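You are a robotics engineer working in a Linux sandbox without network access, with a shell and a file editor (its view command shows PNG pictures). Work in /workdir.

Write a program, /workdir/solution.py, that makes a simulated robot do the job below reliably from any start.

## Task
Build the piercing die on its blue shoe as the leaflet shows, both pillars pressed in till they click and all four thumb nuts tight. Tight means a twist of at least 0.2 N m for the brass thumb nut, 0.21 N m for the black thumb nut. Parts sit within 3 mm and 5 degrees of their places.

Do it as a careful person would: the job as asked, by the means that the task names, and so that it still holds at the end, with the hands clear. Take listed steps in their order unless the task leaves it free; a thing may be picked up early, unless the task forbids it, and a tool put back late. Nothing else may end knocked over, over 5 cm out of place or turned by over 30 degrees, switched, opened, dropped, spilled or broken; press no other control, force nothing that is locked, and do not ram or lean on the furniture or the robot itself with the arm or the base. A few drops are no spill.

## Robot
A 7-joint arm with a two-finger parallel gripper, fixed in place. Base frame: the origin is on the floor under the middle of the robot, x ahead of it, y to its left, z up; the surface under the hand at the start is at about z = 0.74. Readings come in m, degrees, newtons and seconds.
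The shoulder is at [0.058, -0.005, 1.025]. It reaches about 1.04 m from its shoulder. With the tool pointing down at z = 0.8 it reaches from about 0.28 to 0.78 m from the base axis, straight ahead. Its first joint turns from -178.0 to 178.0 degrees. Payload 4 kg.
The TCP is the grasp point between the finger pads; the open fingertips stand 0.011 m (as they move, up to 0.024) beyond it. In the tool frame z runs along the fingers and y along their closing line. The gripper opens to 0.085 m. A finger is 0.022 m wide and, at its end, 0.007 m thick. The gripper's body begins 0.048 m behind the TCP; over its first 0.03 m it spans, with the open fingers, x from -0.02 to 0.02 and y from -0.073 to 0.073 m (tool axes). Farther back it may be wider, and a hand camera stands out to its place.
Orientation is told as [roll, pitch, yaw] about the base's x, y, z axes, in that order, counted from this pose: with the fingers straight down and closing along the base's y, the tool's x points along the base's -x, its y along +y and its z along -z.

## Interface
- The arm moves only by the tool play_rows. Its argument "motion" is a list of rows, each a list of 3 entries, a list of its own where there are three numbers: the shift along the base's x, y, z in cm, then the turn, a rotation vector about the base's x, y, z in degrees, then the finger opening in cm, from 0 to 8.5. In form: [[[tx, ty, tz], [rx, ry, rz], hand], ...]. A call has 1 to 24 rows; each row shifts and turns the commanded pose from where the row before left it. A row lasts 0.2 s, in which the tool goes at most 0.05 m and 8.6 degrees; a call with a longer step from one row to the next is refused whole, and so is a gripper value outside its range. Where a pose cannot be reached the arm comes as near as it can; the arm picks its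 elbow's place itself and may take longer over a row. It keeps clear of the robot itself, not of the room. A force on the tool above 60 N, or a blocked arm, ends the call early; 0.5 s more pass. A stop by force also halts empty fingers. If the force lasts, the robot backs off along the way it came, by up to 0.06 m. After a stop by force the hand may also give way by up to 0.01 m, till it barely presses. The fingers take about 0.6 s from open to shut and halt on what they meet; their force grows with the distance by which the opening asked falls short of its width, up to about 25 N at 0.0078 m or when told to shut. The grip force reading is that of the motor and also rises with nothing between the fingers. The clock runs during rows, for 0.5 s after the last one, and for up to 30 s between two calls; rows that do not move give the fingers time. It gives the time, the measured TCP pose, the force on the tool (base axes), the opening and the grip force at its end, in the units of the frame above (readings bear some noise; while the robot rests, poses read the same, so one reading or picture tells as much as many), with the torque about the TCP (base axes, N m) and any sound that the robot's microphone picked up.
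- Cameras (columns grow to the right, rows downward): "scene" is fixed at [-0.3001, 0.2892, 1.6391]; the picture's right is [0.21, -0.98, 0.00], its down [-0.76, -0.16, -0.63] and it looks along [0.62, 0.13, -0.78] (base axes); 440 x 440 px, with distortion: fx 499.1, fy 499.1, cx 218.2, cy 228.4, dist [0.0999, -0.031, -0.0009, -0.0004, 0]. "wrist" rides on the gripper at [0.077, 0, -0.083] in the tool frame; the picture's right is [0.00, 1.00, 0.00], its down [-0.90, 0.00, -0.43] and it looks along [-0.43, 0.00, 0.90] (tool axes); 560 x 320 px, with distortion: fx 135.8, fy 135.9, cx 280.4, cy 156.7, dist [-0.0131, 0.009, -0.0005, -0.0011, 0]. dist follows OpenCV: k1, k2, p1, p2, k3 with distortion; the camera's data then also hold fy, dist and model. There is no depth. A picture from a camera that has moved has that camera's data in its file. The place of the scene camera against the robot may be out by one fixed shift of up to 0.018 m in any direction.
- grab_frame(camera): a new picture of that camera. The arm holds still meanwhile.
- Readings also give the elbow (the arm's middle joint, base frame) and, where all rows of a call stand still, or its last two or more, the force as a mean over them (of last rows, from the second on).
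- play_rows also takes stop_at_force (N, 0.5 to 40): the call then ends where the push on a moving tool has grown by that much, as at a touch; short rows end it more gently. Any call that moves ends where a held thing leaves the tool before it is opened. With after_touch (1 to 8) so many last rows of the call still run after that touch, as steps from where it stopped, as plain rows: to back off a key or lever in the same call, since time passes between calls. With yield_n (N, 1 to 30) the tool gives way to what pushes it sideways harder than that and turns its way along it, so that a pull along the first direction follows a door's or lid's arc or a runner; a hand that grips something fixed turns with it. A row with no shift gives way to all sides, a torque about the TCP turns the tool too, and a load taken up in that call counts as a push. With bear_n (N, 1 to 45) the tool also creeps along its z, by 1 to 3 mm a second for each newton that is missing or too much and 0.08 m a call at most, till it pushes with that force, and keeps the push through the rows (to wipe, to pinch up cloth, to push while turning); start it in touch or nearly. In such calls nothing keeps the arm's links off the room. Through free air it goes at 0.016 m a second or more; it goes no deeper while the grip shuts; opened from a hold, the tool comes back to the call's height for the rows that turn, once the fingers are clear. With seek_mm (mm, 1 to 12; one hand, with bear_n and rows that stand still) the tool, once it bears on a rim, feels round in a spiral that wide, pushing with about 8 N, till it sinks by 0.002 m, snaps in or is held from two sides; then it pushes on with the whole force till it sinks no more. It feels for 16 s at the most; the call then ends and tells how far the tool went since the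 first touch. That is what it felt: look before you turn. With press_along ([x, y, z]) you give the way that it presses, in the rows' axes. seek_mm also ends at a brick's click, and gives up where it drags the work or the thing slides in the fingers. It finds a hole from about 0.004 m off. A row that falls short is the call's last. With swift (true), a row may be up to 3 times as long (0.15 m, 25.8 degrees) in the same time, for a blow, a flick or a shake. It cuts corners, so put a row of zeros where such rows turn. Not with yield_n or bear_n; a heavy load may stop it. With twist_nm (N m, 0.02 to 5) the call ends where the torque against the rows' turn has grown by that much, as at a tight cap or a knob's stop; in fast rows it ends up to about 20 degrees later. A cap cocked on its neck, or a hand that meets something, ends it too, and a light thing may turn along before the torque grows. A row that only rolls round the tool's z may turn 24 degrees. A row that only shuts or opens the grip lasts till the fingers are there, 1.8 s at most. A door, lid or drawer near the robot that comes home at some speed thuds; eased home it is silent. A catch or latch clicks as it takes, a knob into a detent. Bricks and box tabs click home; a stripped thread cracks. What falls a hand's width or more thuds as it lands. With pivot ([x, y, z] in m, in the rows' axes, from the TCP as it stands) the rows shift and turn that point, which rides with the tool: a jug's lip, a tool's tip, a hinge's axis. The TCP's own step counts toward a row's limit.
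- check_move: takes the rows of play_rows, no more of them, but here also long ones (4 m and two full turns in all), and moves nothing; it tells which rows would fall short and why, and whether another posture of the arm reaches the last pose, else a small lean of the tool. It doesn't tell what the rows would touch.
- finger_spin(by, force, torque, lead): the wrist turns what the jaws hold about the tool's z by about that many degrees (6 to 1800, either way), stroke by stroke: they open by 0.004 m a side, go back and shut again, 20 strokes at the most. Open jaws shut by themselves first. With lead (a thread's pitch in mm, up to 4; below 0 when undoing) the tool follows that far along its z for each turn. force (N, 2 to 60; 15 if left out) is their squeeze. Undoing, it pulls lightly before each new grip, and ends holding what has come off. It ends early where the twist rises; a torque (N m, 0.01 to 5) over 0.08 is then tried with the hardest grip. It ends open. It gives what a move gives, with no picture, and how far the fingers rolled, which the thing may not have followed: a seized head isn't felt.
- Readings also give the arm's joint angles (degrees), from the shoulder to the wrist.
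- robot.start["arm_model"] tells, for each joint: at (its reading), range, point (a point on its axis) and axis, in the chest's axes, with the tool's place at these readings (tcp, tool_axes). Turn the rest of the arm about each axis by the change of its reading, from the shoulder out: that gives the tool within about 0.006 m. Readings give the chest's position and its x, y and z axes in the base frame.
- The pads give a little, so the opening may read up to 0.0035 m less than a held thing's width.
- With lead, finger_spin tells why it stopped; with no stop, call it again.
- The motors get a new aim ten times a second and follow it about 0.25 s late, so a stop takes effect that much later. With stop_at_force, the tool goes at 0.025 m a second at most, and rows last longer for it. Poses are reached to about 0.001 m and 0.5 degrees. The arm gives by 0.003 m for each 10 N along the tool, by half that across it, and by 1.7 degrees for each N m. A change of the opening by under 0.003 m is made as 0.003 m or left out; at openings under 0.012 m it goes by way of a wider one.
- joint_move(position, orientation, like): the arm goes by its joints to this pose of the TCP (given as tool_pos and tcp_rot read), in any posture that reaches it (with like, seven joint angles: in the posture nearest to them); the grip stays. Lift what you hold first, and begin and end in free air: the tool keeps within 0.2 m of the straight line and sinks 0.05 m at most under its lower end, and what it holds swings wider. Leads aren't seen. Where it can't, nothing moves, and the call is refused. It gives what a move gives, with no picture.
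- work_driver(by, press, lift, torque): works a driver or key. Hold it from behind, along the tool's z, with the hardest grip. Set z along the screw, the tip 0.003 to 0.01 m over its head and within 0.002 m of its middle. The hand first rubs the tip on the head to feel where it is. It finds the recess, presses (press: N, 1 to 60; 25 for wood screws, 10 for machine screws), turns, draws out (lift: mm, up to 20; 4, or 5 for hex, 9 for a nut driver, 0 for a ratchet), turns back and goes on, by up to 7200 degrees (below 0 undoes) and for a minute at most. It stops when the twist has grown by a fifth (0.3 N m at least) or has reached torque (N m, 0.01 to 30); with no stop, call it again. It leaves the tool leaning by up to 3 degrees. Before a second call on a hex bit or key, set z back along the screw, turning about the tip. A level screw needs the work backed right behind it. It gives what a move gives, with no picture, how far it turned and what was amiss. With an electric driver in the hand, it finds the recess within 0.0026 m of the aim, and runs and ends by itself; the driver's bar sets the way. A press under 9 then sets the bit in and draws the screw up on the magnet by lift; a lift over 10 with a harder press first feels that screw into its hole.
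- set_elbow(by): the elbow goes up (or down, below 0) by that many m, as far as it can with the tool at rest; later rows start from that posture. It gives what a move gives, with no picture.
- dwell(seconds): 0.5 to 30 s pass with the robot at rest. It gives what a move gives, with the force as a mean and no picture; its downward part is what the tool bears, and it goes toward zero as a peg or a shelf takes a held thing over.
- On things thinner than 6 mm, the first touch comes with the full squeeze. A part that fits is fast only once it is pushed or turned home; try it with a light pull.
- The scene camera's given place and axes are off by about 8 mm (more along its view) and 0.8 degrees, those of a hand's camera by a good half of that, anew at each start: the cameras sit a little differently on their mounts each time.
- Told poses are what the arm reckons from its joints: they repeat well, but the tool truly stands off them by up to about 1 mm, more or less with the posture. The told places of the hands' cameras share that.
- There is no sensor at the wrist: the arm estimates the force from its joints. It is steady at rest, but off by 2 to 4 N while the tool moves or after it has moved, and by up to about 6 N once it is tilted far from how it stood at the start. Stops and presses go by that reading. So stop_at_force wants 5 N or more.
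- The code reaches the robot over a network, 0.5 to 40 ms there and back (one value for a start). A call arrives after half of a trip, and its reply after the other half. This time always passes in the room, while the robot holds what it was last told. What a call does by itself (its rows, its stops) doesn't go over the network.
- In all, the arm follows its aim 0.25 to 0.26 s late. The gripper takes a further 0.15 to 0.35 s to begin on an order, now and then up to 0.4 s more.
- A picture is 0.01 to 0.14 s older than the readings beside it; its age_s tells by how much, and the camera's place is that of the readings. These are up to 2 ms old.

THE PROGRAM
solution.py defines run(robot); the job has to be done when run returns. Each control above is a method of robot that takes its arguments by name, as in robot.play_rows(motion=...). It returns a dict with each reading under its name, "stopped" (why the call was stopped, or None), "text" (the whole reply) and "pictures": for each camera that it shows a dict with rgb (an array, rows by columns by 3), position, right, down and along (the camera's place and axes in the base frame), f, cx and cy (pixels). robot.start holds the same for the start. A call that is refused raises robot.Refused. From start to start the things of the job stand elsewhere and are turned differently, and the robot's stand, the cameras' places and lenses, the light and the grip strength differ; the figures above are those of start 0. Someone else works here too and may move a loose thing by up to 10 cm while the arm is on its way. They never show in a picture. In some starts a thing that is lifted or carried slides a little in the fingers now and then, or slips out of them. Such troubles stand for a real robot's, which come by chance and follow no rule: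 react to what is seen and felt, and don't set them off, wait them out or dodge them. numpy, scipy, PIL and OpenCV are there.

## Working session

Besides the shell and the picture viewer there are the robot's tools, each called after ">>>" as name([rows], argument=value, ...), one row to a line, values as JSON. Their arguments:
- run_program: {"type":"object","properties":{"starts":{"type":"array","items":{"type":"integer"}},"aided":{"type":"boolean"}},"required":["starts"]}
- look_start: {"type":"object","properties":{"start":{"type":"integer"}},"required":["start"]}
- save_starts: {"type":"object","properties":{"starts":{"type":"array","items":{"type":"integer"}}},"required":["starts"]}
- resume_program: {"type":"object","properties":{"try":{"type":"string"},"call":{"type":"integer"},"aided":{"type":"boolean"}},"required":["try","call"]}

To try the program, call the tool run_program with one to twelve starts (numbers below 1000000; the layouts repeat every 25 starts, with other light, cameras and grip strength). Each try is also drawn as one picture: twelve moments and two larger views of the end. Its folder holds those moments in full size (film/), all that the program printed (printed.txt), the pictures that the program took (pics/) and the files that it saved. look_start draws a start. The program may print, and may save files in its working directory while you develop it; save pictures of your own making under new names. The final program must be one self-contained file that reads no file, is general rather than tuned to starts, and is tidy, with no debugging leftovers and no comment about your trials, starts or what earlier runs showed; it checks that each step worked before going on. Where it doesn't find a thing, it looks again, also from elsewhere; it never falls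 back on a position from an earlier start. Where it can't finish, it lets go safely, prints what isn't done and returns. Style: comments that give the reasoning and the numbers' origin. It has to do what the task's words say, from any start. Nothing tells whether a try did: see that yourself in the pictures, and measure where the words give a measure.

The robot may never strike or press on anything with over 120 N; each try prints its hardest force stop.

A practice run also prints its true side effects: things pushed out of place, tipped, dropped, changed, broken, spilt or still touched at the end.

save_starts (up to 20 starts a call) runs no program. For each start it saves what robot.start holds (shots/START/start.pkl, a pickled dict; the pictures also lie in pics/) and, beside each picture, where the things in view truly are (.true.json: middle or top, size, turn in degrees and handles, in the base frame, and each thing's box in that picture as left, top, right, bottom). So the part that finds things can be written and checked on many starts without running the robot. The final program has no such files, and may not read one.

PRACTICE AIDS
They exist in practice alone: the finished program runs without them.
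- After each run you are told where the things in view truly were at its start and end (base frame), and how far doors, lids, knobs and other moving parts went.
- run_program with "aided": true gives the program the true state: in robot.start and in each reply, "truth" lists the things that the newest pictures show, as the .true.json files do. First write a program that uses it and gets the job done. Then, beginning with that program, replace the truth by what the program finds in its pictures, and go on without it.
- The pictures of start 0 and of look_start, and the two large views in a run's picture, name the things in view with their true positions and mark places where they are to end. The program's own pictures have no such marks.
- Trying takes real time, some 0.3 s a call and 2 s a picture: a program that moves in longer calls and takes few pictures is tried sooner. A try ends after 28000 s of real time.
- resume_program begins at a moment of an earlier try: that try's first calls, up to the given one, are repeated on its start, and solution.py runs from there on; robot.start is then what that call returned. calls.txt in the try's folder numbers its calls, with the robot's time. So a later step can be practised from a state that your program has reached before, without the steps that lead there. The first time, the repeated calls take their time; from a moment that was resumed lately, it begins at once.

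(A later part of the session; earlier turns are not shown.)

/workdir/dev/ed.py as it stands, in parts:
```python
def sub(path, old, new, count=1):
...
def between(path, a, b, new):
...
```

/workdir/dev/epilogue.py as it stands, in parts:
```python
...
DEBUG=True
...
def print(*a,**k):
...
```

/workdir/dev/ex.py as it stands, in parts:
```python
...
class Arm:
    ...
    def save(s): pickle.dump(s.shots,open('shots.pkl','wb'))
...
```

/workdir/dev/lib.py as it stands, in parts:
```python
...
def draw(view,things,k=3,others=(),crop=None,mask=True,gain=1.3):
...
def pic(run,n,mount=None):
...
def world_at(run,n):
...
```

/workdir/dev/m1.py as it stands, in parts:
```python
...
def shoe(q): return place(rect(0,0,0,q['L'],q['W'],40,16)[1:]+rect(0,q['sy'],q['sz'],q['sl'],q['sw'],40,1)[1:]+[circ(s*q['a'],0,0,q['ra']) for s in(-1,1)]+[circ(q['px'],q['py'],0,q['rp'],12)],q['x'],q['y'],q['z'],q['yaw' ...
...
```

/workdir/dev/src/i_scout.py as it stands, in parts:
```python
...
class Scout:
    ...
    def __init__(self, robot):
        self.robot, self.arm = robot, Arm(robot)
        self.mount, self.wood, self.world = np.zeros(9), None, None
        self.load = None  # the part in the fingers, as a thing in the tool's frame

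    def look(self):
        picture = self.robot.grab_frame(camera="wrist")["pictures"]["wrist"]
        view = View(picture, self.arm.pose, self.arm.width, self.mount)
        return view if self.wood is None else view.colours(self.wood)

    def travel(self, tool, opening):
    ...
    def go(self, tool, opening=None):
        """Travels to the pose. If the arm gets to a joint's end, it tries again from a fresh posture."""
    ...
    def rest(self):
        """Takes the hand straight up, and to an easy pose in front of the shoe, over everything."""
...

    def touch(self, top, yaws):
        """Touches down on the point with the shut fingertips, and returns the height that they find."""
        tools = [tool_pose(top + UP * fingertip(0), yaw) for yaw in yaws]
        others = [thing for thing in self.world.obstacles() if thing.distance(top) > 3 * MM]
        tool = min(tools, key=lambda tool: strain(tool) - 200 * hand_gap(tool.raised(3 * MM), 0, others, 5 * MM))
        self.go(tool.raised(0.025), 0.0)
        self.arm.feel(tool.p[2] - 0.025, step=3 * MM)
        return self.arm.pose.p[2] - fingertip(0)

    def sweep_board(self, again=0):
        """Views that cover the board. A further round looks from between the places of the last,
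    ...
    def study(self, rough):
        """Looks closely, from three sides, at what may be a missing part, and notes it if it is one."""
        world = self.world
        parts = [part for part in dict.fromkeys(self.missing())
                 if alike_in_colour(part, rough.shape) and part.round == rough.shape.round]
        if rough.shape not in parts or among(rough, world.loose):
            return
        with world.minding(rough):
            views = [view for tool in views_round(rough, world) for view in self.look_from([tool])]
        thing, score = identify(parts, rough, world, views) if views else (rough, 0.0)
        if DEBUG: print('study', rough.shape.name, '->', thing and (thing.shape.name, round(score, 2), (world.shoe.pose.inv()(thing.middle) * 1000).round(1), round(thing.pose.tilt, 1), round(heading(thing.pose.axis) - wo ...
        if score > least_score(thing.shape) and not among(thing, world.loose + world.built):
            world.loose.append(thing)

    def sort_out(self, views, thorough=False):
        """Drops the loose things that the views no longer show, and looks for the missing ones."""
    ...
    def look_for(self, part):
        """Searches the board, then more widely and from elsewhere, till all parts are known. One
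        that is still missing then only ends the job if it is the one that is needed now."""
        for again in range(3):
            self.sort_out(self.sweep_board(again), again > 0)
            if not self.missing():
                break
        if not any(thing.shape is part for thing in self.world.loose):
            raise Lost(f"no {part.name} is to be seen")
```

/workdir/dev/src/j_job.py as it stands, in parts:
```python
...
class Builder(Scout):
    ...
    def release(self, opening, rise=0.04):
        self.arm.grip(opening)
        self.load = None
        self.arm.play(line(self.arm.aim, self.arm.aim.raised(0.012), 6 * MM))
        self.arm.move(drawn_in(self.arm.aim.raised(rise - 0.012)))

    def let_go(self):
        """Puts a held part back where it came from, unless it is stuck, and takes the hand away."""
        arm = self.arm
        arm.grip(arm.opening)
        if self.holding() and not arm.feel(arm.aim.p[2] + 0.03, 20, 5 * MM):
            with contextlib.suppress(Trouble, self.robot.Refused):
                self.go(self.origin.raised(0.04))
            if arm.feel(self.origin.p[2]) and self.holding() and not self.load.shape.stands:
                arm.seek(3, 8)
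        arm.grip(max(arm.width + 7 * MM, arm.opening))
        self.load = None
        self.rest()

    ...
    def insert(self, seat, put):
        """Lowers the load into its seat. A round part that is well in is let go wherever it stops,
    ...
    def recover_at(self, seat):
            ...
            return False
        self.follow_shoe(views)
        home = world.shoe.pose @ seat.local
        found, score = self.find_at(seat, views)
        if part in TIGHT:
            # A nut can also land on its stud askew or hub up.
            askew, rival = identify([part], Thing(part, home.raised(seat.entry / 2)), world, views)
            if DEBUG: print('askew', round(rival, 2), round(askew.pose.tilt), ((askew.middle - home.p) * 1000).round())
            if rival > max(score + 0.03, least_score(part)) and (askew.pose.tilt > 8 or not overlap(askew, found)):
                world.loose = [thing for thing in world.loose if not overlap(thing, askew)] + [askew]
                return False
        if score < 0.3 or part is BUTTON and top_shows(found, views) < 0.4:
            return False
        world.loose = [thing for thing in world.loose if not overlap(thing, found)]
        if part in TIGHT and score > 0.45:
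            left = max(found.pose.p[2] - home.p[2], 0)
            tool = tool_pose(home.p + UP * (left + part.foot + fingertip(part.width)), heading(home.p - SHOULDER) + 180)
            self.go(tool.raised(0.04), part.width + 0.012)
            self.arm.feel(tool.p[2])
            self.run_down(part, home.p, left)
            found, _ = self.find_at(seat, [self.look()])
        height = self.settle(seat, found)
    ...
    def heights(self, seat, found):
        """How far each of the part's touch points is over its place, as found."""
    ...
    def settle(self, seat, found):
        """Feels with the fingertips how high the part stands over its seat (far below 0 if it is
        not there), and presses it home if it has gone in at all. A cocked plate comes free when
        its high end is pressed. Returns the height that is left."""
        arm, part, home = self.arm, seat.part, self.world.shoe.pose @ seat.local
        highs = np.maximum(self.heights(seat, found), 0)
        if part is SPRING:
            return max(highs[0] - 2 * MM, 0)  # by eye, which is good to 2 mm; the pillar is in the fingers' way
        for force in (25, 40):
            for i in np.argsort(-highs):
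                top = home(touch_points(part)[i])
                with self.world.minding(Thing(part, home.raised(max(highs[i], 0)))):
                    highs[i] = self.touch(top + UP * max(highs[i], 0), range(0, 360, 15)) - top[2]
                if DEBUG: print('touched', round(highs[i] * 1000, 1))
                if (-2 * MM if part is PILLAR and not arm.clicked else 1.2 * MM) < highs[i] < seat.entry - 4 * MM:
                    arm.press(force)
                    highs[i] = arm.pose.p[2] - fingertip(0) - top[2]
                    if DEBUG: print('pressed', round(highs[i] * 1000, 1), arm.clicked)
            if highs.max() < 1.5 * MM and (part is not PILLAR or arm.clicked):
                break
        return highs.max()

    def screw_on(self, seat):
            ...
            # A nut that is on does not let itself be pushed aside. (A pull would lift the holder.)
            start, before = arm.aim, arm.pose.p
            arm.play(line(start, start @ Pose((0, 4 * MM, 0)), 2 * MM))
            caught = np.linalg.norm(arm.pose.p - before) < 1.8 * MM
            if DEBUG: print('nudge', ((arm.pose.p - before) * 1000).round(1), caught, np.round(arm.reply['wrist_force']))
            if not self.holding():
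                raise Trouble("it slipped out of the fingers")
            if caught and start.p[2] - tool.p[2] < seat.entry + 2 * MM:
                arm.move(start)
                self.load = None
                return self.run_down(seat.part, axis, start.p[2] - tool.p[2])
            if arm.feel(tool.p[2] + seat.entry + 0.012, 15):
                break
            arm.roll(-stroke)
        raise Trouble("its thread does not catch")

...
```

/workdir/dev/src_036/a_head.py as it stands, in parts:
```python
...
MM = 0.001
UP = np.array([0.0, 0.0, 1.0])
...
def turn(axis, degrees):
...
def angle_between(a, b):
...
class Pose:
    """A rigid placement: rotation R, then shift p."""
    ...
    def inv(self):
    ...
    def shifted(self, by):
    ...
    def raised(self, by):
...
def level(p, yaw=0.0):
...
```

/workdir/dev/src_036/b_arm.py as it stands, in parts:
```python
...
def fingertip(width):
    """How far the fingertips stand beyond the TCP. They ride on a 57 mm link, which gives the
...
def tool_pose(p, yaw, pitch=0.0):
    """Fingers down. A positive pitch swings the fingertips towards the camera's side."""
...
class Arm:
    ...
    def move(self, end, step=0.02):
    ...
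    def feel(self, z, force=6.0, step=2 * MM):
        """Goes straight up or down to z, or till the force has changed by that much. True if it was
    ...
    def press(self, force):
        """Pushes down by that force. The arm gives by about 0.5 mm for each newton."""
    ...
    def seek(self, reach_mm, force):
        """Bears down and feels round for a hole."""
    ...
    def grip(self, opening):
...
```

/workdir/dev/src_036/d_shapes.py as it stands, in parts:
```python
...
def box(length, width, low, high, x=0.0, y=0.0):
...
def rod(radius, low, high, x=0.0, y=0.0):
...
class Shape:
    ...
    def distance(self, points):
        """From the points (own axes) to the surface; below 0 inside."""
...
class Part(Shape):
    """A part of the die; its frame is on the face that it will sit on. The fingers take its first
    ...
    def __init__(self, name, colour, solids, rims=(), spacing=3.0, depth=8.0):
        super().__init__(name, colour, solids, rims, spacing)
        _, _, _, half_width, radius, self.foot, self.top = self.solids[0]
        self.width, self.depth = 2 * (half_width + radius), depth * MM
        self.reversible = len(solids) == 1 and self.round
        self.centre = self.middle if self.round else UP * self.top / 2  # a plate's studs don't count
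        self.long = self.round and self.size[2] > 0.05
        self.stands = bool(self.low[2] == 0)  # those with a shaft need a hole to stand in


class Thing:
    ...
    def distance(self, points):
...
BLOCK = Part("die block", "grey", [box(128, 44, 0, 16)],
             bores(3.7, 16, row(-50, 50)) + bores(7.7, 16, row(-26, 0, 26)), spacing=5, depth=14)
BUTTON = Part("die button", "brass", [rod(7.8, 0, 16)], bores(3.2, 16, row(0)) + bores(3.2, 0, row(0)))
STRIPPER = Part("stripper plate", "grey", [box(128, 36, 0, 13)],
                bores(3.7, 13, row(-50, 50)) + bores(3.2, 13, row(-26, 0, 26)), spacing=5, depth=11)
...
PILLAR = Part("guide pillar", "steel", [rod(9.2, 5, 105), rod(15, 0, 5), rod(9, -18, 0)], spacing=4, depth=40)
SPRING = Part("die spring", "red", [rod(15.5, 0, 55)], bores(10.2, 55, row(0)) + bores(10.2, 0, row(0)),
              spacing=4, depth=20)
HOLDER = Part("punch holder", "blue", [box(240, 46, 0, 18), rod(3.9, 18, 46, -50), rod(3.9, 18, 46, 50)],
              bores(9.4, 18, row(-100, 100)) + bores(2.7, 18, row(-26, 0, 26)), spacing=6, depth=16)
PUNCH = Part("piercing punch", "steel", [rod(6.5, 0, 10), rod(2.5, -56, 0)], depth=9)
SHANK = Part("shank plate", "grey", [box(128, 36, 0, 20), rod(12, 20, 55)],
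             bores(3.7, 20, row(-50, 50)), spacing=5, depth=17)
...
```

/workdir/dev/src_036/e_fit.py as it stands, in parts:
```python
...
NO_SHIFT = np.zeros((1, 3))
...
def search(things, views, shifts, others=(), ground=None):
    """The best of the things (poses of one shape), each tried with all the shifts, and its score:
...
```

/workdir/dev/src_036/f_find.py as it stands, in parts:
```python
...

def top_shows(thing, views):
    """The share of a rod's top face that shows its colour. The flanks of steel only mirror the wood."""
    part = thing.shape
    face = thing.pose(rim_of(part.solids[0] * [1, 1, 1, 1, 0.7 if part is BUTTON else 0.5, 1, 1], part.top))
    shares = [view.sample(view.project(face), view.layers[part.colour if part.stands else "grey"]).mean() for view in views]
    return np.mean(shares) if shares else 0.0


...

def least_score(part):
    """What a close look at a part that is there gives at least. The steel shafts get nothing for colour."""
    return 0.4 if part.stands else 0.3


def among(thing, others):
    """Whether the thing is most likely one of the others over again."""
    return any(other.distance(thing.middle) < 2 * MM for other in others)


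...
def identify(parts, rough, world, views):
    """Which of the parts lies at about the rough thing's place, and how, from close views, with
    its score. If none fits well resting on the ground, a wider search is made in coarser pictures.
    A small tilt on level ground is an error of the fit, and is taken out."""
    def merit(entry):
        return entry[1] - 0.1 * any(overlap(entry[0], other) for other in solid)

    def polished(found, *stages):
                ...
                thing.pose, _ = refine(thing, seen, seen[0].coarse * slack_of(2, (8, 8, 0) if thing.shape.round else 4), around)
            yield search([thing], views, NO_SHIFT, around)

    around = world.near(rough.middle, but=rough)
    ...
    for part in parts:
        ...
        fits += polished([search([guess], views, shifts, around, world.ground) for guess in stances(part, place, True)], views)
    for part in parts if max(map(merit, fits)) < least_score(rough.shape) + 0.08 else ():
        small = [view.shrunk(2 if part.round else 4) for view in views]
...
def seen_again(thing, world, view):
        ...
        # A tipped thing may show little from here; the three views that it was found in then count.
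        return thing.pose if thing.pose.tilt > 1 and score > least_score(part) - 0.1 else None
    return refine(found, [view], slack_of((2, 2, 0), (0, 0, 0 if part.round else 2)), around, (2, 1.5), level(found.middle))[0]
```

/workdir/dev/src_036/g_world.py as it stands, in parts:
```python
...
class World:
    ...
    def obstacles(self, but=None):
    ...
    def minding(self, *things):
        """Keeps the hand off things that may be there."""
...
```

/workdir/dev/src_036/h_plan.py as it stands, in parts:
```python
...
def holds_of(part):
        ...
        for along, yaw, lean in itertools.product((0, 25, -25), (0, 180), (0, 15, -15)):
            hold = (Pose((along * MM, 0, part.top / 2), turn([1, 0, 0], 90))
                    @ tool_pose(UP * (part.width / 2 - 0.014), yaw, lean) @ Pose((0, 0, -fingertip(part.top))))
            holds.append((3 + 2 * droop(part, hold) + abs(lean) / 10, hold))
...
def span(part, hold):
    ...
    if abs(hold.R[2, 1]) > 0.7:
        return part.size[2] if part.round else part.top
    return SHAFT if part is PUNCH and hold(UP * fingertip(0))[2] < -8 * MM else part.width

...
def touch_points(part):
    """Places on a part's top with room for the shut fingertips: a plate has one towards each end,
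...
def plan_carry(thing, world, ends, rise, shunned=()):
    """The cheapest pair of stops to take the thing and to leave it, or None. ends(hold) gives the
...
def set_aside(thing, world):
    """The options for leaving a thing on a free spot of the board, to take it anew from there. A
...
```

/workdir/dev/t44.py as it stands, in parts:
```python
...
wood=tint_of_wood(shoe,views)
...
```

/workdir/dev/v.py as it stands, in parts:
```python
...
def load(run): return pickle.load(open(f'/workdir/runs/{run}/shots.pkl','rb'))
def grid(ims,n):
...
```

```bash
cd /workdir; cat dev/epilogue.py; cat dev/ed.py; cat dev/t47.py; cat dev/lib.py; ls runs | tail -30
```

```text
import builtins,pickle,time,traceback,os
DEBUG=True
_T0=time.time(); _B=[]; _F=[]
def print(*a,**k):
    if not _F: _F.append(open('log.txt','w'))
    builtins.print(round(_B[0].arm.reply['time']) if _B else 0,f'[{_N[0]}|{_P[0]}]',*[str(x).replace('np.float64','') for x in a],file=_F[0],flush=True)
_N=[0];_P=[0]
class Counting:
    def __init__(s,r): s.r=r; s.start=r.start; s.Refused=r.Refused
    def __getattr__(s,k):
        f=getattr(s.r,k)
        def g(**kw):
            _N[0]+=1; out=f(**kw)
            if out.get('heard') or (out.get('stopped') and ('left the tool' in out['stopped'] or not any(x in kw for x in('stop_at_force','twist_nm','seek_mm')))): print('   <',k,out.get('heard'),out.get('stopped'))
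            return out
        return g
def _dump(t): return t and (t.shape.name,t.pose.p,t.pose.R)
def _wd(w): return w and dict(fixed=[_dump(t) for t in(w.shoe,w.board,w.rack,w.leaflet)],built=[_dump(t) for t in w.built],loose=[_dump(t) for t in w.loose])
def _look(self):
    picture=self.robot.grab_frame(camera='wrist')['pictures']['wrist']
    d=dict(picture); d['read']={k:v for k,v in self.arm.reply.items() if k not in('pictures','truth')}; d['mount']=self.mount; d['wood']=self.wood; d['load']=_dump(self.load)
    d['world']=_wd(self.world)
    os.makedirs('v',exist_ok=True); pickle.dump(d,open(f'v/{_P[0]}.pkl','wb')); _P[0]+=1
    view=View(picture,self.arm.pose,self.arm.width,self.mount)
    return view if self.wood is None else view.colours(self.wood)
Scout.look=_look
class _Done(Exception): pass
_install=Builder.install
_K=[0]
def _inst(self,seat):
    _K[0]+=1
    if _K[0]<=len(self.world.built): return
    if len(self.world.built)>=STOP_AFTER: raise _Done
    os.makedirs('w',exist_ok=True); pickle.dump(dict(world=_wd(self.world),mount=self.mount,wood=self.wood,call=_N[0]),open(f'w/{len(self.world.built)}.pkl','wb'))
    print('==',len(self.world.built),seat.part.name,(seat.local.p*1000).round()[0]); _install(self,seat)
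Builder.install=_inst
_init=Builder.__init__
def _i(self,robot): _init(self,robot); _B.append(self)
Builder.__init__=_i
if RESUME:
    def _learn(self):
        d=pickle.load(open(RESUME,'rb')); W=d['world']; _N[0]=d.get('call',0)
        SH={s.name:s for s in [SHOE,BOARD,RACK,LEAFLET]+[x[0] for x in STEPS]}
        th=lambda d: Thing(SH[d[0]],Pose(d[1],d[2]))
        f=[th(x) for x in W['fixed']]; w=self.world=World(f[0]); w.board,w.rack,w.leaflet=f[1:]
        w.built=[th(x) for x in W['built']]; w.loose=[th(x) for x in W['loose']]; w.map_ground()
        self.mount,self.wood=d['mount'],d['wood']; self.arm.opening=min(self.arm.width,FULL_OPEN)
        self.sort_out=lambda views: self.__dict__.pop('sort_out')
    Builder.learn_the_workplace=_learn
_run=run
def run(robot):
    try: _run(Counting(robot))
    except _Done: print('stop')
    except Exception: print(traceback.format_exc()); builtins.print(traceback.format_exc()[-600:])
    print('END'); builtins.print(len(_B[0].world.built) if _B[0].world else None,'built')
_play=Arm.play
def _pl(self,poses,**o):
    j0=np.round(self.joints); ok=_play(self,poses,**o)
    if not ok and self.stopped==OUT_OF_REACH:
        f=lambda p:(p.p.round(3).tolist(),round(tool_yaw(p)),round(angle_between(p.axis,-UP)),round(wrist_angle(p)),round(strain(p),1))
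        print('   SHORT',len(poses),'from',j0,'to',np.round(self.joints),'want',f(poses[-1]),'got',f(self.pose),self.reply['text'].split('out of reach')[1].split('\n')[0])
        pickle.dump([(p.p,p.R) for p in poses],open(f'short{_N[0]}.pkl','wb'))
    return ok
Arm.play=_pl
if DROP:
    _rng=np.random.default_rng([int(os.getcwd().split('start')[-1]),SEED]); _ARMED=[False]
    _inst0=Builder.install
    def _inst2(self,seat):
        _ARMED[0]=_rng.random()<DROP.get(seat.part.name,DROP.get('*',0))
        try: _inst0(self,seat)
        except Trouble as t:
            print('FAILED',seat.part.name,t); builtins.print('FAILED',seat.part.name,t)
            if seat.part not in (PIN,BUTTON,PUNCH,BRASS_NUT,BLACK_NUT): raise
            self.let_go(); self.world.built.append(Thing(seat.part,self.world.shoe.pose@seat.local)); self.world.map_ground()
    Builder.install=_inst2
    _follow=Arm.follow
    def _fl(self,poses):
        b=_B[0]
        if _ARMED[0] and b.load is not None and b.at_seat and len(poses)>5:
            _ARMED[0]=False; k=int(_rng.integers(0,len(poses)-3)); lo=max(k-12,0)
            if lo: self.play(poses[:lo])
            rows,_=self._rows(poses[lo:k+4])
            for r in rows[k-lo:]: r[2]=(b.load.shape.width+0.016)*100
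            self._note(self.robot.play_rows(motion=rows)); print('INJECT',k,len(poses),(b.world.shoe.pose.inv()(self.pose.p)*1000).round()); self.grip(0.0)
            raise Trouble('injected')
        return _follow(self,poses)
    Arm.follow=_fl
if SKIPNUT:
    def _rd(self,part,axis,left): self.release(part.width+6*MM)
    Builder.run_down=_rd
    _settle=Builder.settle
    Builder.settle=lambda self,seat,found: 0.0 if seat.part in TIGHT else _settle(self,seat,found)
def sub(path, old, new, count=1):
    path='/workdir/dev/src/'+path.replace('.py','')+'.py'
    s=open(path).read(); assert s.count(old)>=1, (path, old); open(path,'w').write(s.replace(old,new) if count==0 else s.replace(old,new,count))
def between(path, a, b, new):
    path='/workdir/dev/src/'+path.replace('.py','')+'.py'
    s=open(path).read(); i=s.index(a); j=s.index(b,i) if b else len(s); open(path,'w').write(s[:i]+new+s[j:])
"""identify + plan at a logged study: t47 RUN PIC(after study) x y yaw"""
from lib import *
r,n=sys.argv[1],int(sys.argv[2]); w=world_at(r,n-1); V=[pic(r,k) for k in range(n-3,n)]
x,y,yaw=map(float,sys.argv[3:6])
w.loose=[o for o in w.loose if o.shape is not HOLDER]
rough=Thing(HOLDER,w.shoe.pose@level((x*MM,y*MM,-.022),yaw))
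t,s=identify([HOLDER],rough,w,V); print(round(s,2),(w.shoe.pose.inv()(t.middle)*1000).round(),round(t.pose.tilt)); w.loose.append(t)
p=plan_carry(t,w,set_aside(t,w),.04); print(p and [(round(float(x.cost),1),round(angle_between(x.tool.axis,-UP))) for x in p], p and (p[1].tool@p[1].hold.inv()).tilt)
save(grid([draw(v,[t],3,crop=(t.middle,70)) for v in V],3))
import glob,pickle,time,json,sys,os
sys.path.insert(0,'/workdir/dev')
for _f in sorted(glob.glob('/workdir/dev/src/[a-r]_*.py')): exec(compile(open(_f).read(),_f,'exec'))
from v import grid,up,save,load
def oldview(s,mount=np.zeros(9)):
    r=s['read']; T=Pose(r['tool_pos'],Rotation.from_euler('xyz',r['tcp_rot'],degrees=True).as_matrix()@TOOL_DOWN)
    return View(s,T,r['width'],mount)
def draw(view,things,k=3,others=(),crop=None,mask=True,gain=1.3):
    im=np.clip(up(view.rgb,k)*gain,0,255).astype('u1').copy()
    if mask:
        for c in cv2.findContours(cv2.resize(view.free,None,fx=k,fy=k,interpolation=cv2.INTER_NEAREST),cv2.RETR_LIST,cv2.CHAIN_APPROX_SIMPLE)[0]: cv2.polylines(im,[c],True,(255,0,255),1)
    for t in things:
        P,T,vis=t.shape.outline(t.pose.inv()(view.camera.p)[None]); W=t.pose(P[0,vis[0]])
        for o in others:
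            if o is not t: W=W[~o.hides(view.camera.p,W+unit(view.camera.p-W)*MM)]
        for u in view.project(W):
            if abs(u).max()<2000: cv2.circle(im,tuple(np.round(((u+.5)*k-.5)*16).astype(int)),14,(0,255,0),-1,cv2.LINE_AA,4)
    if crop is not None:
        c=np.round((view.project(crop[0])+.5)*k).astype(int); h=crop[1]*k
        im=np.pad(im,((h,h),(h,h),(0,0))); c=np.clip(c,0,[im.shape[1]-2*h,im.shape[0]-2*h]); im=im[c[1]:c[1]+2*h,c[0]:c[0]+2*h]
    return im
def truth(s):
    out=[]
    for k in (s%25,s%25+25):
        for c in('scene','wrist'):
            f=f'/workdir/shots/{k}/pics/000_{c}.true.json'
            if os.path.exists(f):
                for t in json.load(open(f))['things']:
                    if not any(t['name']==o['name'] and np.linalg.norm(np.subtract(t['centre'],o['centre']))<0.006 for o in out): out.append(t)
    return out
def true_shoe(s):
    pin=[t for t in truth(s) if t['name']=='stop pin'][0]
    return (level(pin['centre'],pin['yaw'])@Pose([0.2,-0.08,0])).at_height(0.774)

def survey_of(run):
    S=load(run); c=pickle.load(open(f'/workdir/runs/{run}/cal2.pkl','rb'))
    return [oldview(s,c['mount']) for s in S],Thing(SHOE,Pose(c['p'],c['R'])),S
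RUNS=['014_start0']+[f'015_start{i}' for i in (1,2,3,4,30,6,7)]+['014_start8']+[f'015_start{i}' for i in (9,10,11,12)]
def start_of(r): return int(r.split('start')[1])
DEBUG=False
SH={s.name:s for s in [SHOE,BOARD,RACK,LEAFLET]+[x[0] for x in STEPS]}
def _th(d): return d and Thing(SH[d[0]],Pose(d[1],d[2]))
def pic(run,n,mount=None):
    d=pickle.load(open(f'/workdir/runs/{run}/v/{n}.pkl','rb')); v=oldview(d,d['mount'] if mount is None else mount); v.d=d
    if d['wood'] is not None: v.colours(d['wood'])
    v.load=_th(d['load']); v.held=v.load and Thing(v.load.shape,v.tool@v.load.pose)
    return v
def world_at(run,n):
    W=pic(run,n).d['world']; f=[_th(x) for x in W['fixed']]; w=World(f[0]); w.board,w.rack,w.leaflet=f[1:]
    w.built=[_th(x) for x in W['built']]; w.loose=[_th(x) for x in W['loose']]
    if w.rack: w.map_ground()
    return w
034_start68
034_start69
034_start70
034_start71
034_start72
034_start73
035_start74
035_start75
035_start76
035_start77
035_start78
035_start79
035_start80
035_start81
035_start82
035_start83
035_start84
035_start85
036_start86
036_start87
036_start88
036_start89
036_start90
036_start91
036_start92
036_start93
036_start94
036_start95
036_start96
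036_start97
```

```bash
cd /workdir/dev; cat > /tmp/e1.py <<'EOF'
import sys; sys.path.insert(0,'/workdir/dev')
from ed import *
# 1. shank
sub('d_shapes','''SHANK = Part("shank plate", "grey", [box(128, 36, 0, 20), rod(12, 20, 55)],''',
 '''SHANK = Part("shank plate", "grey", [box(128, 36, 10, 20), box(24, 36, 0, 10, -50), box(24, 36, 0, 10, 50), rod(12, 20, 55)],''')
sub('d_shapes','''        self.centre = self.middle if self.round else UP * self.top / 2  # a plate's studs don't count
''','''        _, _, hx, hy, radii, lows, highs = self.solids.T
        volumes = (4 * hx * hy + np.pi * radii ** 2) * (highs - lows)
        # A plate's centre is that of gravity, so that its studs hardly count.
        self.centre = self.middle if self.round else UP * np.average(lows + highs, weights=volumes) / 2
''')
sub('h_plan','''            hold = (Pose((along * MM, 0, part.top / 2), turn([1, 0, 0], 90))
                    @ tool_pose(UP * (part.width / 2 - 0.014), yaw, lean) @ Pose((0, 0, -fingertip(part.top))))''',
'''            hold = (Pose((along * MM, 0, (part.foot + part.top) / 2), turn([1, 0, 0], 90))
                    @ tool_pose(UP * (part.width / 2 - 0.014), yaw, lean) @ Pose((0, 0, -fingertip(part.top - part.foot))))''')
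sub('h_plan','return part.size[2] if part.round else part.top\n','return part.size[2] if part.round else part.top - part.foot\n')
# 4. floating
sub('f_find','''def top_shows(thing, views):''','''def borne(thing, others):
    """Whether any of the others is under the thing, within the 5 mm by which a fit's height can be out."""
    skin = thing.pose(thing.shape.skin)
    now, sunk = (np.min([other.distance(skin - drop * UP) for other in others], 0) for drop in (0, 5 * MM))
    return bool(np.any(sunk < np.minimum(now - MM, 0)))


def top_shows(thing, views):''')
sub('f_find','''            yield search([thing], views, NO_SHIFT, around)
''','''            _, score = search([thing], views, NO_SHIFT, around)
            yield thing, score - 0.1 * (not borne(thing, [world.table, world.board] + around))
''')
sub('f_find','''    its score. If none fits well resting on the ground, a wider search is made in coarser pictures.
    A small tilt on level ground is an error of the fit, and is taken out."""''','''    its score, which is less for a fit that hangs in the air. If none fits well resting on the
    ground, a wider search is made in coarser pictures. A small tilt on level ground is an error of
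    the fit, and is taken out."""''')
# 2. last place
sub('i_scout','''        self.load = None  # the part in the fingers, as a thing in the tool's frame
''','''        self.load = None  # the part in the fingers, as a thing in the tool's frame
        self.left = None  # the last load, as it was when it left them

    def unload(self):
        if self.load:
            self.left, self.load = Thing(self.load.shape, self.arm.pose @ self.load.pose), None
''')
sub('i_scout','''            self.sort_out(self.sweep_board(again), again > 0)
''','''            self.sort_out(self.sweep_board(again), again > 0)
            if self.left and not again:
                # From afar it does not show on a thing of its own colour, so look under where it fell.
                self.study(Thing(self.left.shape, self.left.pose.shifted(self.world.ground.rest(self.left, NO_SHIFT)[0])))
''')
sub('j_job','''        self.arm.grip(opening)
        self.load = None
''','''        self.arm.grip(opening)
        self.unload()
''')
sub('j_job','''        arm.grip(max(arm.width + 7 * MM, arm.opening))
        self.load = None
''','''        arm.grip(max(arm.width + 7 * MM, arm.opening))
        self.unload()
''')
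sub('j_job','''                arm.move(start)
                self.load = None
''','''                arm.move(start)
                self.unload()
''')
# 3. touch
sub('i_scout','''    def touch(self, top, yaws):
        """Touches down on the point with the shut fingertips, and returns the height that they find."""''',
'''    def touch(self, top, yaws, above=0.0):
        """Touches down on the point, which may stand higher by `above`, with the shut fingertips,
        and returns the height that they find."""''')
sub('i_scout','''        self.go(tool.raised(0.025), 0.0)
        self.arm.feel(tool.p[2] - 0.025, step=3 * MM)''','''        self.go(tool.raised(above + 0.025), 0.0)
        self.arm.feel(tool.p[2] - 0.025, step=3 * MM)''')
sub('j_job','''        if score < 0.3 or part is BUTTON and top_shows(found, views) < 0.4:
            return False
''','''        # Steel shows so faintly that it is felt for in any case.
        if part.stands and score < 0.3 or part is BUTTON and top_shows(found, views) < 0.4:
            return False
''')
between('j_job','''        """Feels with the fingertips how high the part stands''','''            if highs.max() < 1.5 * MM and''','''        """Feels with the fingertips how high the part stands over its seat (far below 0 if it is
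        not there), and presses it home if it has gone in at all. A cocked plate comes free when
        its high end is pressed. Returns the height that is left."""
        arm, part, home = self.arm, seat.part, self.world.shoe.pose @ seat.local
        highs = np.maximum(self.heights(seat, found), 0)
        if part is SPRING:
            return max(highs[0] - 2 * MM, 0)  # by eye, which is good to 2 mm; the pillar is in the fingers' way
        for force in (25, 40):
            for i in np.argsort(-highs):
                top, above = home(touch_points(part)[i]), max(highs[i], 0) if part.stands else seat.entry
                with self.world.minding(Thing(part, home.raised(above))):
                    highs[i] = self.touch(top, range(0, 360, 15), above) - top[2]
                if DEBUG: print('touched', round(highs[i] * 1000, 1))
                if (-2 * MM if part is PILLAR and not arm.clicked else 1.2 * MM) < highs[i] < seat.entry - 4 * MM:
                    if part is PUNCH:
                        arm.seek(2, 8)  # rocks its tip off the rim of the stripper's hole
                    else:
                        arm.press(force)
                    highs[i] = arm.pose.p[2] - fingertip(0) - top[2]
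                    if DEBUG: print('pressed', round(highs[i] * 1000, 1), arm.clicked)
''')
EOF
python3 /tmp/e1.py; sed -n 1,200p src/e_fit.py | grep -n "def search" -A42; grep -n "study\|FAILED\|INJECT\|TROUBLE" ../runs/036_start89/log.txt | tail -12;  grep -n "study\|FAILED\|INJECT\|TROUBLE" ../runs/036_start97/log.txt | tail -12
```

```text
82:def search(things, views, shifts, others=(), ground=None):
83-    """The best of the things (poses of one shape), each tried with all the shifts, and its score:
84-    about 0.6 for a thing that is there, under 0.3 for none. With a ground, the shifts' heights
85-    count from where the thing would rest on it."""
86-    best = (things[0], -1.0)
87-    for thing in things if views else ():
88-        moves = shifts if ground is None else ground.rest(thing, shifts)
89-        # What is hidden is worked out once, in the middle of the shifts.
90-        central = moves[np.linalg.norm(shifts, axis=1).argmin()]
91-        thing = Thing(thing.shape, thing.pose.shifted(central))
92-        batches = np.array_split(moves - central, len(moves) // 400 + 1)  # to keep the arrays small
93-        sums, counts = np.dstack([sum(evidence(view, thing, batch, others) for view in views)
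94-                                  for batch in batches]).swapaxes(0, 1)
95-        edge, within, without = sums / (counts + 0.1 * counts.max(1, keepdims=True) + 3)
96-        scores = 0.7 * edge + 0.3 * (within - without) if counts[1].any() else edge
97-        if scores.max() > best[1]:
98-            best = (Thing(thing.shape, thing.pose.shifted(moves[scores.argmax()] - central)), scores.max())
99-    return best
100-
101-
102-def lattice(reach, step, heights=(0.0,)):
103-    """Level shifts within reach."""
104-    steps = np.arange(-round(reach / step), round(reach / step) + 1) * step
105-    shifts = box_corners(steps, steps, heights)
106-    return shifts[np.hypot(shifts[:, 0], shifts[:, 1]) < reach + step / 2]
107-
108-
109-def solve(misses, slack, start, radius):
110-    """Robust least squares for a step whose parts are expected to be within slack (0: fixed)."""
111-    free = slack > 0
112-
113-    def spread(x):
114-        step = np.zeros(len(slack))
115-        step[free] = x * slack[free]
116-        return step
117-
118-    def residuals(x):
119-        scaled = misses(spread(x)) / (radius / 5)
120-        return np.r_[np.sign(scaled) * np.sqrt(np.log1p(scaled ** 2)), x]
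121-
122-    return spread(least_squares(residuals, start[free] / slack[free], max_nfev=12).x)
123-
124-
367:2250 [1117|305] study shank plate -> ('shank plate', (0.46), array([  -5.1, -198.3,   -4.5]), (90.7), 92)
372:2266 [1123|306] TROUBLE the fingers did not close on it squarely
376:2335 [1156|320] study shank plate -> ('shank plate', (0.45), array([  -5.3, -203.3,   -4.6]), (90.9), 92)
381:2351 [1162|321] TROUBLE the fingers did not close on it squarely
385:2419 [1195|335] study shank plate -> ('shank plate', (0.47), array([  -4.7, -208.7,   -4.3]), (90.4), 92)
390:2435 [1201|336] TROUBLE the fingers did not close on it squarely
394:2536 [1250|358] study shank plate -> ('shank plate', (0.33), array([ 2.995e+02,  3.257e+02, -1.000e-01]), (136.4), 164)
395:2558 [1257|361] study shank plate -> ('shank plate', (0.44), array([  -4.6, -214.8,   -4.2]), (91.1), 92)
400:2575 [1263|362] TROUBLE the fingers did not close on it squarely
404:2675 [1312|384] study shank plate -> ('shank plate', (0.26), array([290.3, 327.8, -11.8]), (127.2), 169)
405:2688 [1318|387] study shank plate -> ('shank plate', (0.29), array([291.9, 326.7,  -4.4]), (123.8), 168)
406:2716 [1334|395] FAILED shank plate no shank plate is to be seen
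322:2030 [963|245] study piercing punch -> ('piercing punch', (0.19), array([-94.8,   4.7, 107.3]), (78.6), -66)
323:2030 [963|245] study piercing punch -> ('piercing punch', 0.0, array([558.1, 316.4, -21.9]), (100.0), 109)
324:2081 [987|256] study black thumb nut -> ('black thumb nut', (0.23), array([ 353.7, -250.6,    4.8]), (89.4), -46)
325:2081 [987|256] FAILED piercing punch no piercing punch is to be seen
332:2115 [1001|258] INJECT 15 24 [ 54. -22. 158.]
333:2116 [1002|258] TROUBLE injected
337:2193 [1037|272] study black thumb nut -> ('black thumb nut', (0.58), array([363.9,  52.1, -15. ]), (0.0), -62)
338:2244 [1060|283] study shank plate -> ('shank plate', (0.37), array([ 163.1, -112.7,   -3.8]), (90.8), 163)
339:2292 [1083|294] study shank plate -> ('shank plate', (0.36), array([ 163.3, -112.7,   -3.8]), (90.5), 163)
340:2311 [1090|297] study black thumb nut -> ('black thumb nut', (0.29), array([ 151.5, -113.6,    5.4]), (39.7), 68)
341:2330 [1097|300] study black thumb nut -> ('black thumb nut', (0.22), array([ 358.9, -253. ,    6.4]), (90.5), 134)
342:2330 [1097|300] FAILED shank plate no shank plate is to be seen
```

```bash
cd /workdir/dev; cat > /tmp/e2.py <<'EOF'
import sys; sys.path.insert(0,'/workdir/dev')
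from ed import *
sub('i_scout','''        others = [thing for thing in self.world.obstacles() if thing.distance(top) > 3 * MM]
''','''        others = [thing for thing in self.world.obstacles() if thing not in self.world.maybe and thing.distance(top) > 3 * MM]
''')
EOF
python3 /tmp/e2.py; cat > t50.py <<'EOF'
"""identify + plan shank at a logged study"""
from lib import *
ims=[]
for r,n,x,y,yaw in (('036_start89',305,-5,-198,2),('036_start97',283,163,-113,73)):
    w=world_at(r,n-1); V=[pic(r,k) for k in range(n-3,n)]
    w.loose=[o for o in w.loose if o.shape is not SHANK]
    rough=Thing(SHANK,w.shoe.pose@level((x*MM,y*MM,-.022),yaw))
    t0=time.time();t,s=identify([SHANK],rough,w,V); print(round(s,2),(w.shoe.pose.inv()(t.middle)*1000).round(),round(t.pose.tilt),round(time.time()-t0,1)); w.loose.append(t)
    p=plan_carry(t,w,set_aside(t,w),.04); print(p and [(round(float(x.cost),1),round(angle_between(x.tool.axis,-UP))) for x in p], p and (p[1].tool@p[1].hold.inv()).tilt)
    ims+=[draw(v,[t],2,crop=(t.middle,80)) for v in V]
print(SHANK.centre,HOLDER.centre,BLOCK.centre)
save(grid(ims,3))
EOF
python3 t50.py
```

```text
0.47 [  -5. -198.   -4.] 90 5.4
[(0.1, 0), (1.0, 58)] 32.27605044337947
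0.41 [ 163. -113.   -3.] 89 5.6
[(0.0, 1), (1.0, 58)] 32.27605044337947
[0.         0.         0.01731656] [0.         0.         0.00930559] [0.    0.    0.008]
```

View /workdir/tmp/m.png

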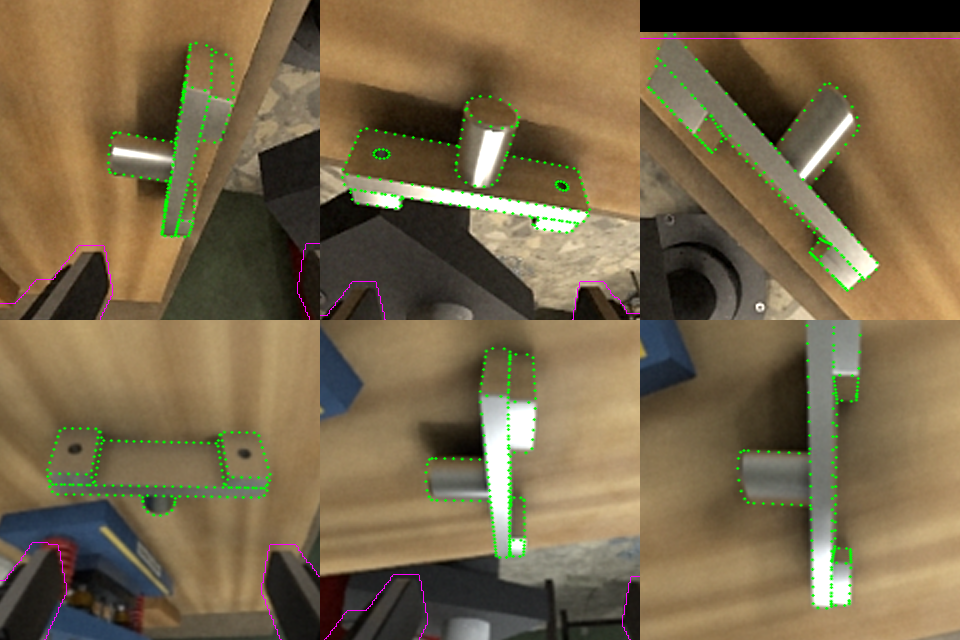

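```bash
cd /workdir/dev; grep -h "study .*-> ('stripper" ../runs/03[1-6]*/log.txt | awk '{print}' | grep -v "(0.0)," | head -20; grep -l "study .*-> ('stripper" ../runs/03[1-6]*/log.txt; cat t49.py
```

```text
106 [41|16] study stripper plate -> ('stripper plate', (0.53), array([-409.8,    2. ,  -19.4]), (9.7), 164)
458 [262|68] study stripper plate -> ('stripper plate', (0.56), array([-149.1,  -35.2,   -1.8]), (13.1), 187)
890 [448|124] study stripper plate -> ('stripper plate', (0.55), array([-150.1,  -26.9,  -15.6]), (0.8), 208)
564 [320|84] study stripper plate -> ('stripper plate', (0.51), array([-77.5, -83.8,  -2.3]), (12.7), 213)
99 [41|16] study stripper plate -> ('stripper plate', (0.49), array([-409.3,    2.4,  -18.4]), (9.1), 166)
676 [352|95] study stripper plate -> ('stripper plate', (0.32), array([-50.1, -67.3,  31.4]), (55.0), -96)
689 [358|98] study stripper plate -> ('stripper plate', (0.43), array([-112.4,  -74.9,   -4.6]), (90.7), -96)
../runs/031_start52/log.txt
../runs/031_start56/log.txt
../runs/031_start57/log.txt
../runs/031_start58/log.txt
../runs/034_start62/log.txt
../runs/034_start64/log.txt
../runs/034_start65/log.txt
../runs/034_start66/log.txt
../runs/034_start68/log.txt
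../runs/034_start69/log.txt
../runs/034_start72/log.txt
../runs/034_start73/log.txt
../runs/035_start77/log.txt
../runs/035_start79/log.txt
../runs/035_start81/log.txt
../runs/035_start82/log.txt
../runs/035_start83/log.txt
../runs/036_start90/log.txt
../runs/036_start94/log.txt
../runs/036_start95/log.txt
"""t49 RUN:PIC:x,y,z:half ... crops round shoe-frame points of the three pictures before PIC"""
from lib import *
ims=[]
for a in sys.argv[1:]:
    r,n,p,h=a.split(':'); n=int(n); r='036_start'+r if len(r)<4 else r
    for j in range(n-3,n):
        v=pic(r,j); w=world_at(r,j); ims.append(cv2.resize(draw(v,[],4,crop=(w.shoe.pose(np.array(eval(p))*MM),int(h)),mask=False),(400,400),interpolation=cv2.INTER_AREA))
save(grid(ims,3))
```

```bash
cd /workdir/dev; grep -H "study .*-> ('stripper.*(90.7)" ../runs/03[1-6]*/log.txt; R=$(grep -l "study .*-> ('stripper.*(90.7)" ../runs/03[1-6]*/log.txt | head -1); grep -A22 "study .*-> ('stripper.*(90.7)" $R | cut -c1-170; python3 t49.py $(basename $(dirname $R)):98:-112,-75,-5:70
```

```text
../runs/036_start90/log.txt:689 [358|98] study stripper plate -> ('stripper plate', (0.43), array([-112.4,  -74.9,   -4.6]), (90.7), -96)
689 [358|98] study stripper plate -> ('stripper plate', (0.43), array([-112.4,  -74.9,   -4.6]), (90.7), -96)
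689 [358|98] aside stripper plate 1.9 0.7 lean 1 41 wrist -115 -22 tilt 49
702 [362|99] again stripper plate 0.43 [-4.  5.  0.]
702 [362|99] take [-2.5  3.1  0. ] joints [  68.   39.    6.   87.   -4.   53. -112.]
708 [365|99] grip 0.0099 [ 0.3 -0.2 -0.1]
708 [366|100] gauge [-0.5 -1.   0.1] 0.8 0.48
741 [383|103] study stripper plate -> ('stripper plate', (0.55), array([-206.2, -110.7,  -15.5]), (0.0), 210)
757 [390|106] shoe [0.1 0.2 0. ] 0.1 0.48
757 [390|106] aim [-0.   0.3  0. ] 0.14 0.79 [(0.0)]
757 [390|106] seated 0.23 [ 0.5  0.5 -1. ] 1.8
757 [390|106] plan stripper plate 0.0 0.0 lean 0 0 wrist -2 82
762 [393|107] again stripper plate 0.61 [ 0. -1.  0.]
762 [393|107] take [0.1 0.1 0. ] joints [ 59.  48. -30.  79.  26.  59. -21.]
769 [396|107] grip 0.0359 [ 0.1 -0.3 -0.3]
769 [397|108] gauge [ 0.3 -0.1  0.2] 0.5 0.81
775 [400|109] slide 0.54 0.54 [-1. -0.  2.] 0 
775 [400|109] gauge [ 1.  -0.2  0.2] 0.5 0.73
775 [400|109] aim [-0.5  0.2  0.2] 0.0 0.9 [(1.1)]
778 [402|109] peck -4.8
782 [404|109] down 0.1 [-0.5 -0.1] [-3.  1. -1.]
786 [408|110] aim [-0.2  0.4 -0.1] 0.05 0.87 [(0.0)]
786 [408|110] seated 0.41 [ 0.5 -0.5  0. ] 1.8
796 [413|110] touched -0.2
```

View /workdir/tmp/m.png

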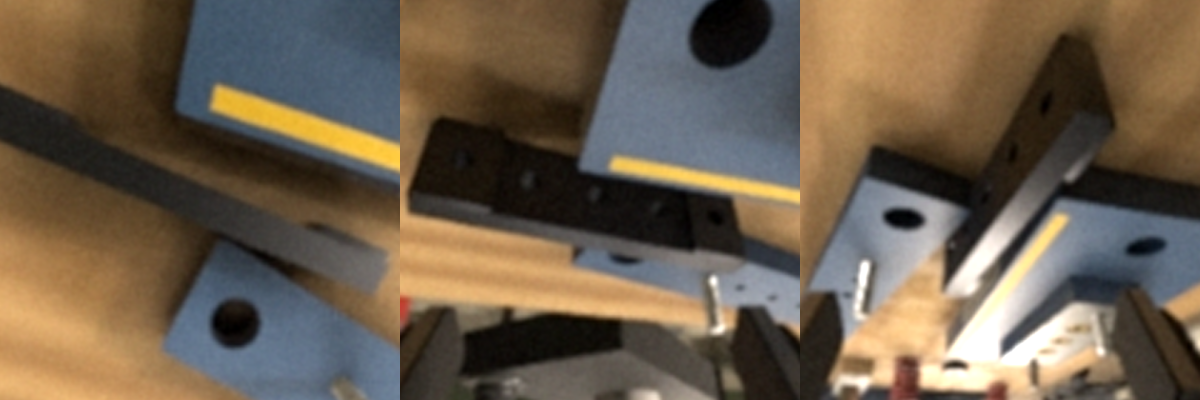

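```bash
cd /workdir/dev; cat > /tmp/e3.py <<'EOF'
import sys; sys.path.insert(0,'/workdir/dev')
from ed import *
sub('d_shapes','''STRIPPER = Part("stripper plate", "grey", [box(128, 36, 0, 13)],''','''STRIPPER = Part("stripper plate", "grey", [box(128, 36, 3, 13), box(24, 36, 0, 3, -52), box(24, 36, 0, 3, 52)],''')
between('f_find','def least_score(part):','def among(','''def least_score(thing):
    """What a close look at a part that is there gives at least. The steel shafts get nothing for
    colour, and a plate on its side little, as its faces then mirror the wood."""
    return 0.3 if not thing.shape.stands else 0.35 if not thing.shape.round and thing.pose.tilt > 45 else 0.4


''')
sub('f_find','least_score(thing.shape)','least_score(thing)',0)
sub('f_find','least_score(rough.shape)','least_score(rough)',0)
sub('f_find','least_score(part) - 0.1','least_score(thing) - 0.1')
sub('i_scout','least_score(thing.shape)','least_score(thing)',0)
sub('j_job','least_score(part))','least_score(askew))')
EOF
python3 /tmp/e3.py; grep -n least_score src/*; cat t44.py; cat > t51.py <<'EOF'
from lib import *
ims=[]
for r,n,x,y,yaw,P in (('036_start90',98,-112,-75,-6,STRIPPER),('036_start90',103,-206,-110,210,STRIPPER),('036_start97',283,163,-113,73,SHANK)):
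    w=world_at(r,n-1); V=[pic(r,k) for k in range(n-3,n)]
    w.loose=[o for o in w.loose if o.shape is not P]
    rough=Thing(P,w.shoe.pose@level((x*MM,y*MM,-.022),yaw))
    t0=time.time();t,s=identify([P],rough,w,V); print(round(s,2),(w.shoe.pose.inv()(t.middle)*1000).round(),round(t.pose.tilt),round(time.time()-t0,1)); w.loose.append(t)
    ims+=[draw(v,[t],3,crop=(t.middle,65)) for v in V]
save(grid(ims,3))
EOF
python3 t51.py
```

```text
src/f_find.py:250:def least_score(thing):
src/f_find.py:270:            if score < least_score(thing) + margin or thing.shape not in wanted:
src/f_find.py:328:    for part in parts if max(map(merit, fits)) < least_score(rough) + 0.08 else ():
src/f_find.py:356:        return thing.pose if thing.pose.tilt > 1 and score > least_score(thing) - 0.1 else None
src/i_scout.py:157:        if score > least_score(thing) and not among(thing, world.loose + world.built):
src/j_job.py:325:            if rival > max(score + 0.03, least_score(askew)) and (askew.pose.tilt > 8 or not overlap(askew, found)):
"""replay the survey analysis of a run; peak memory and time"""
from lib import *
import resource
r=sys.argv[1]
def mem(s): print(s,resource.getrusage(0).ru_maxrss//1024,'MB',round(time.process_time(),1),'s',flush=True)
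mem('import')
V=[pic(r,n,np.zeros(9)) for n in range(13)]; mem('pics')
W=V[12].d['world']; shoe=_th(W['fixed'][0]) if 0 else Thing(SHOE,Pose(W['fixed'][0][1],W['fixed'][0][2]))
close,views=V[1:5],V[5:13]
mount=calibrate(shoe,close+views); mem('calibrate'); print(mount.round(4))
wood=tint_of_wood(shoe,views)
for v in close+views: v.colours(wood)
w=World(shoe); w.leaflet,w.board=find_leaflet(shoe,close),find_board(shoe,views); mem('board')
w.rack=find_rack(w.board,shoe,views); mem('rack'); w.map_ground()
wanted=[p for p,pl,_,_ in STEPS for _ in pl]
d=find_parts(wanted,w,views,False); mem('parts'); print(len(w.loose),len(d))
0.49 [-112.  -75.   -4.] 89 5.7
0.17 [-174. -107.    5.] 8 5.4
0.41 [ 163. -113.   -3.] 89 5.6
```

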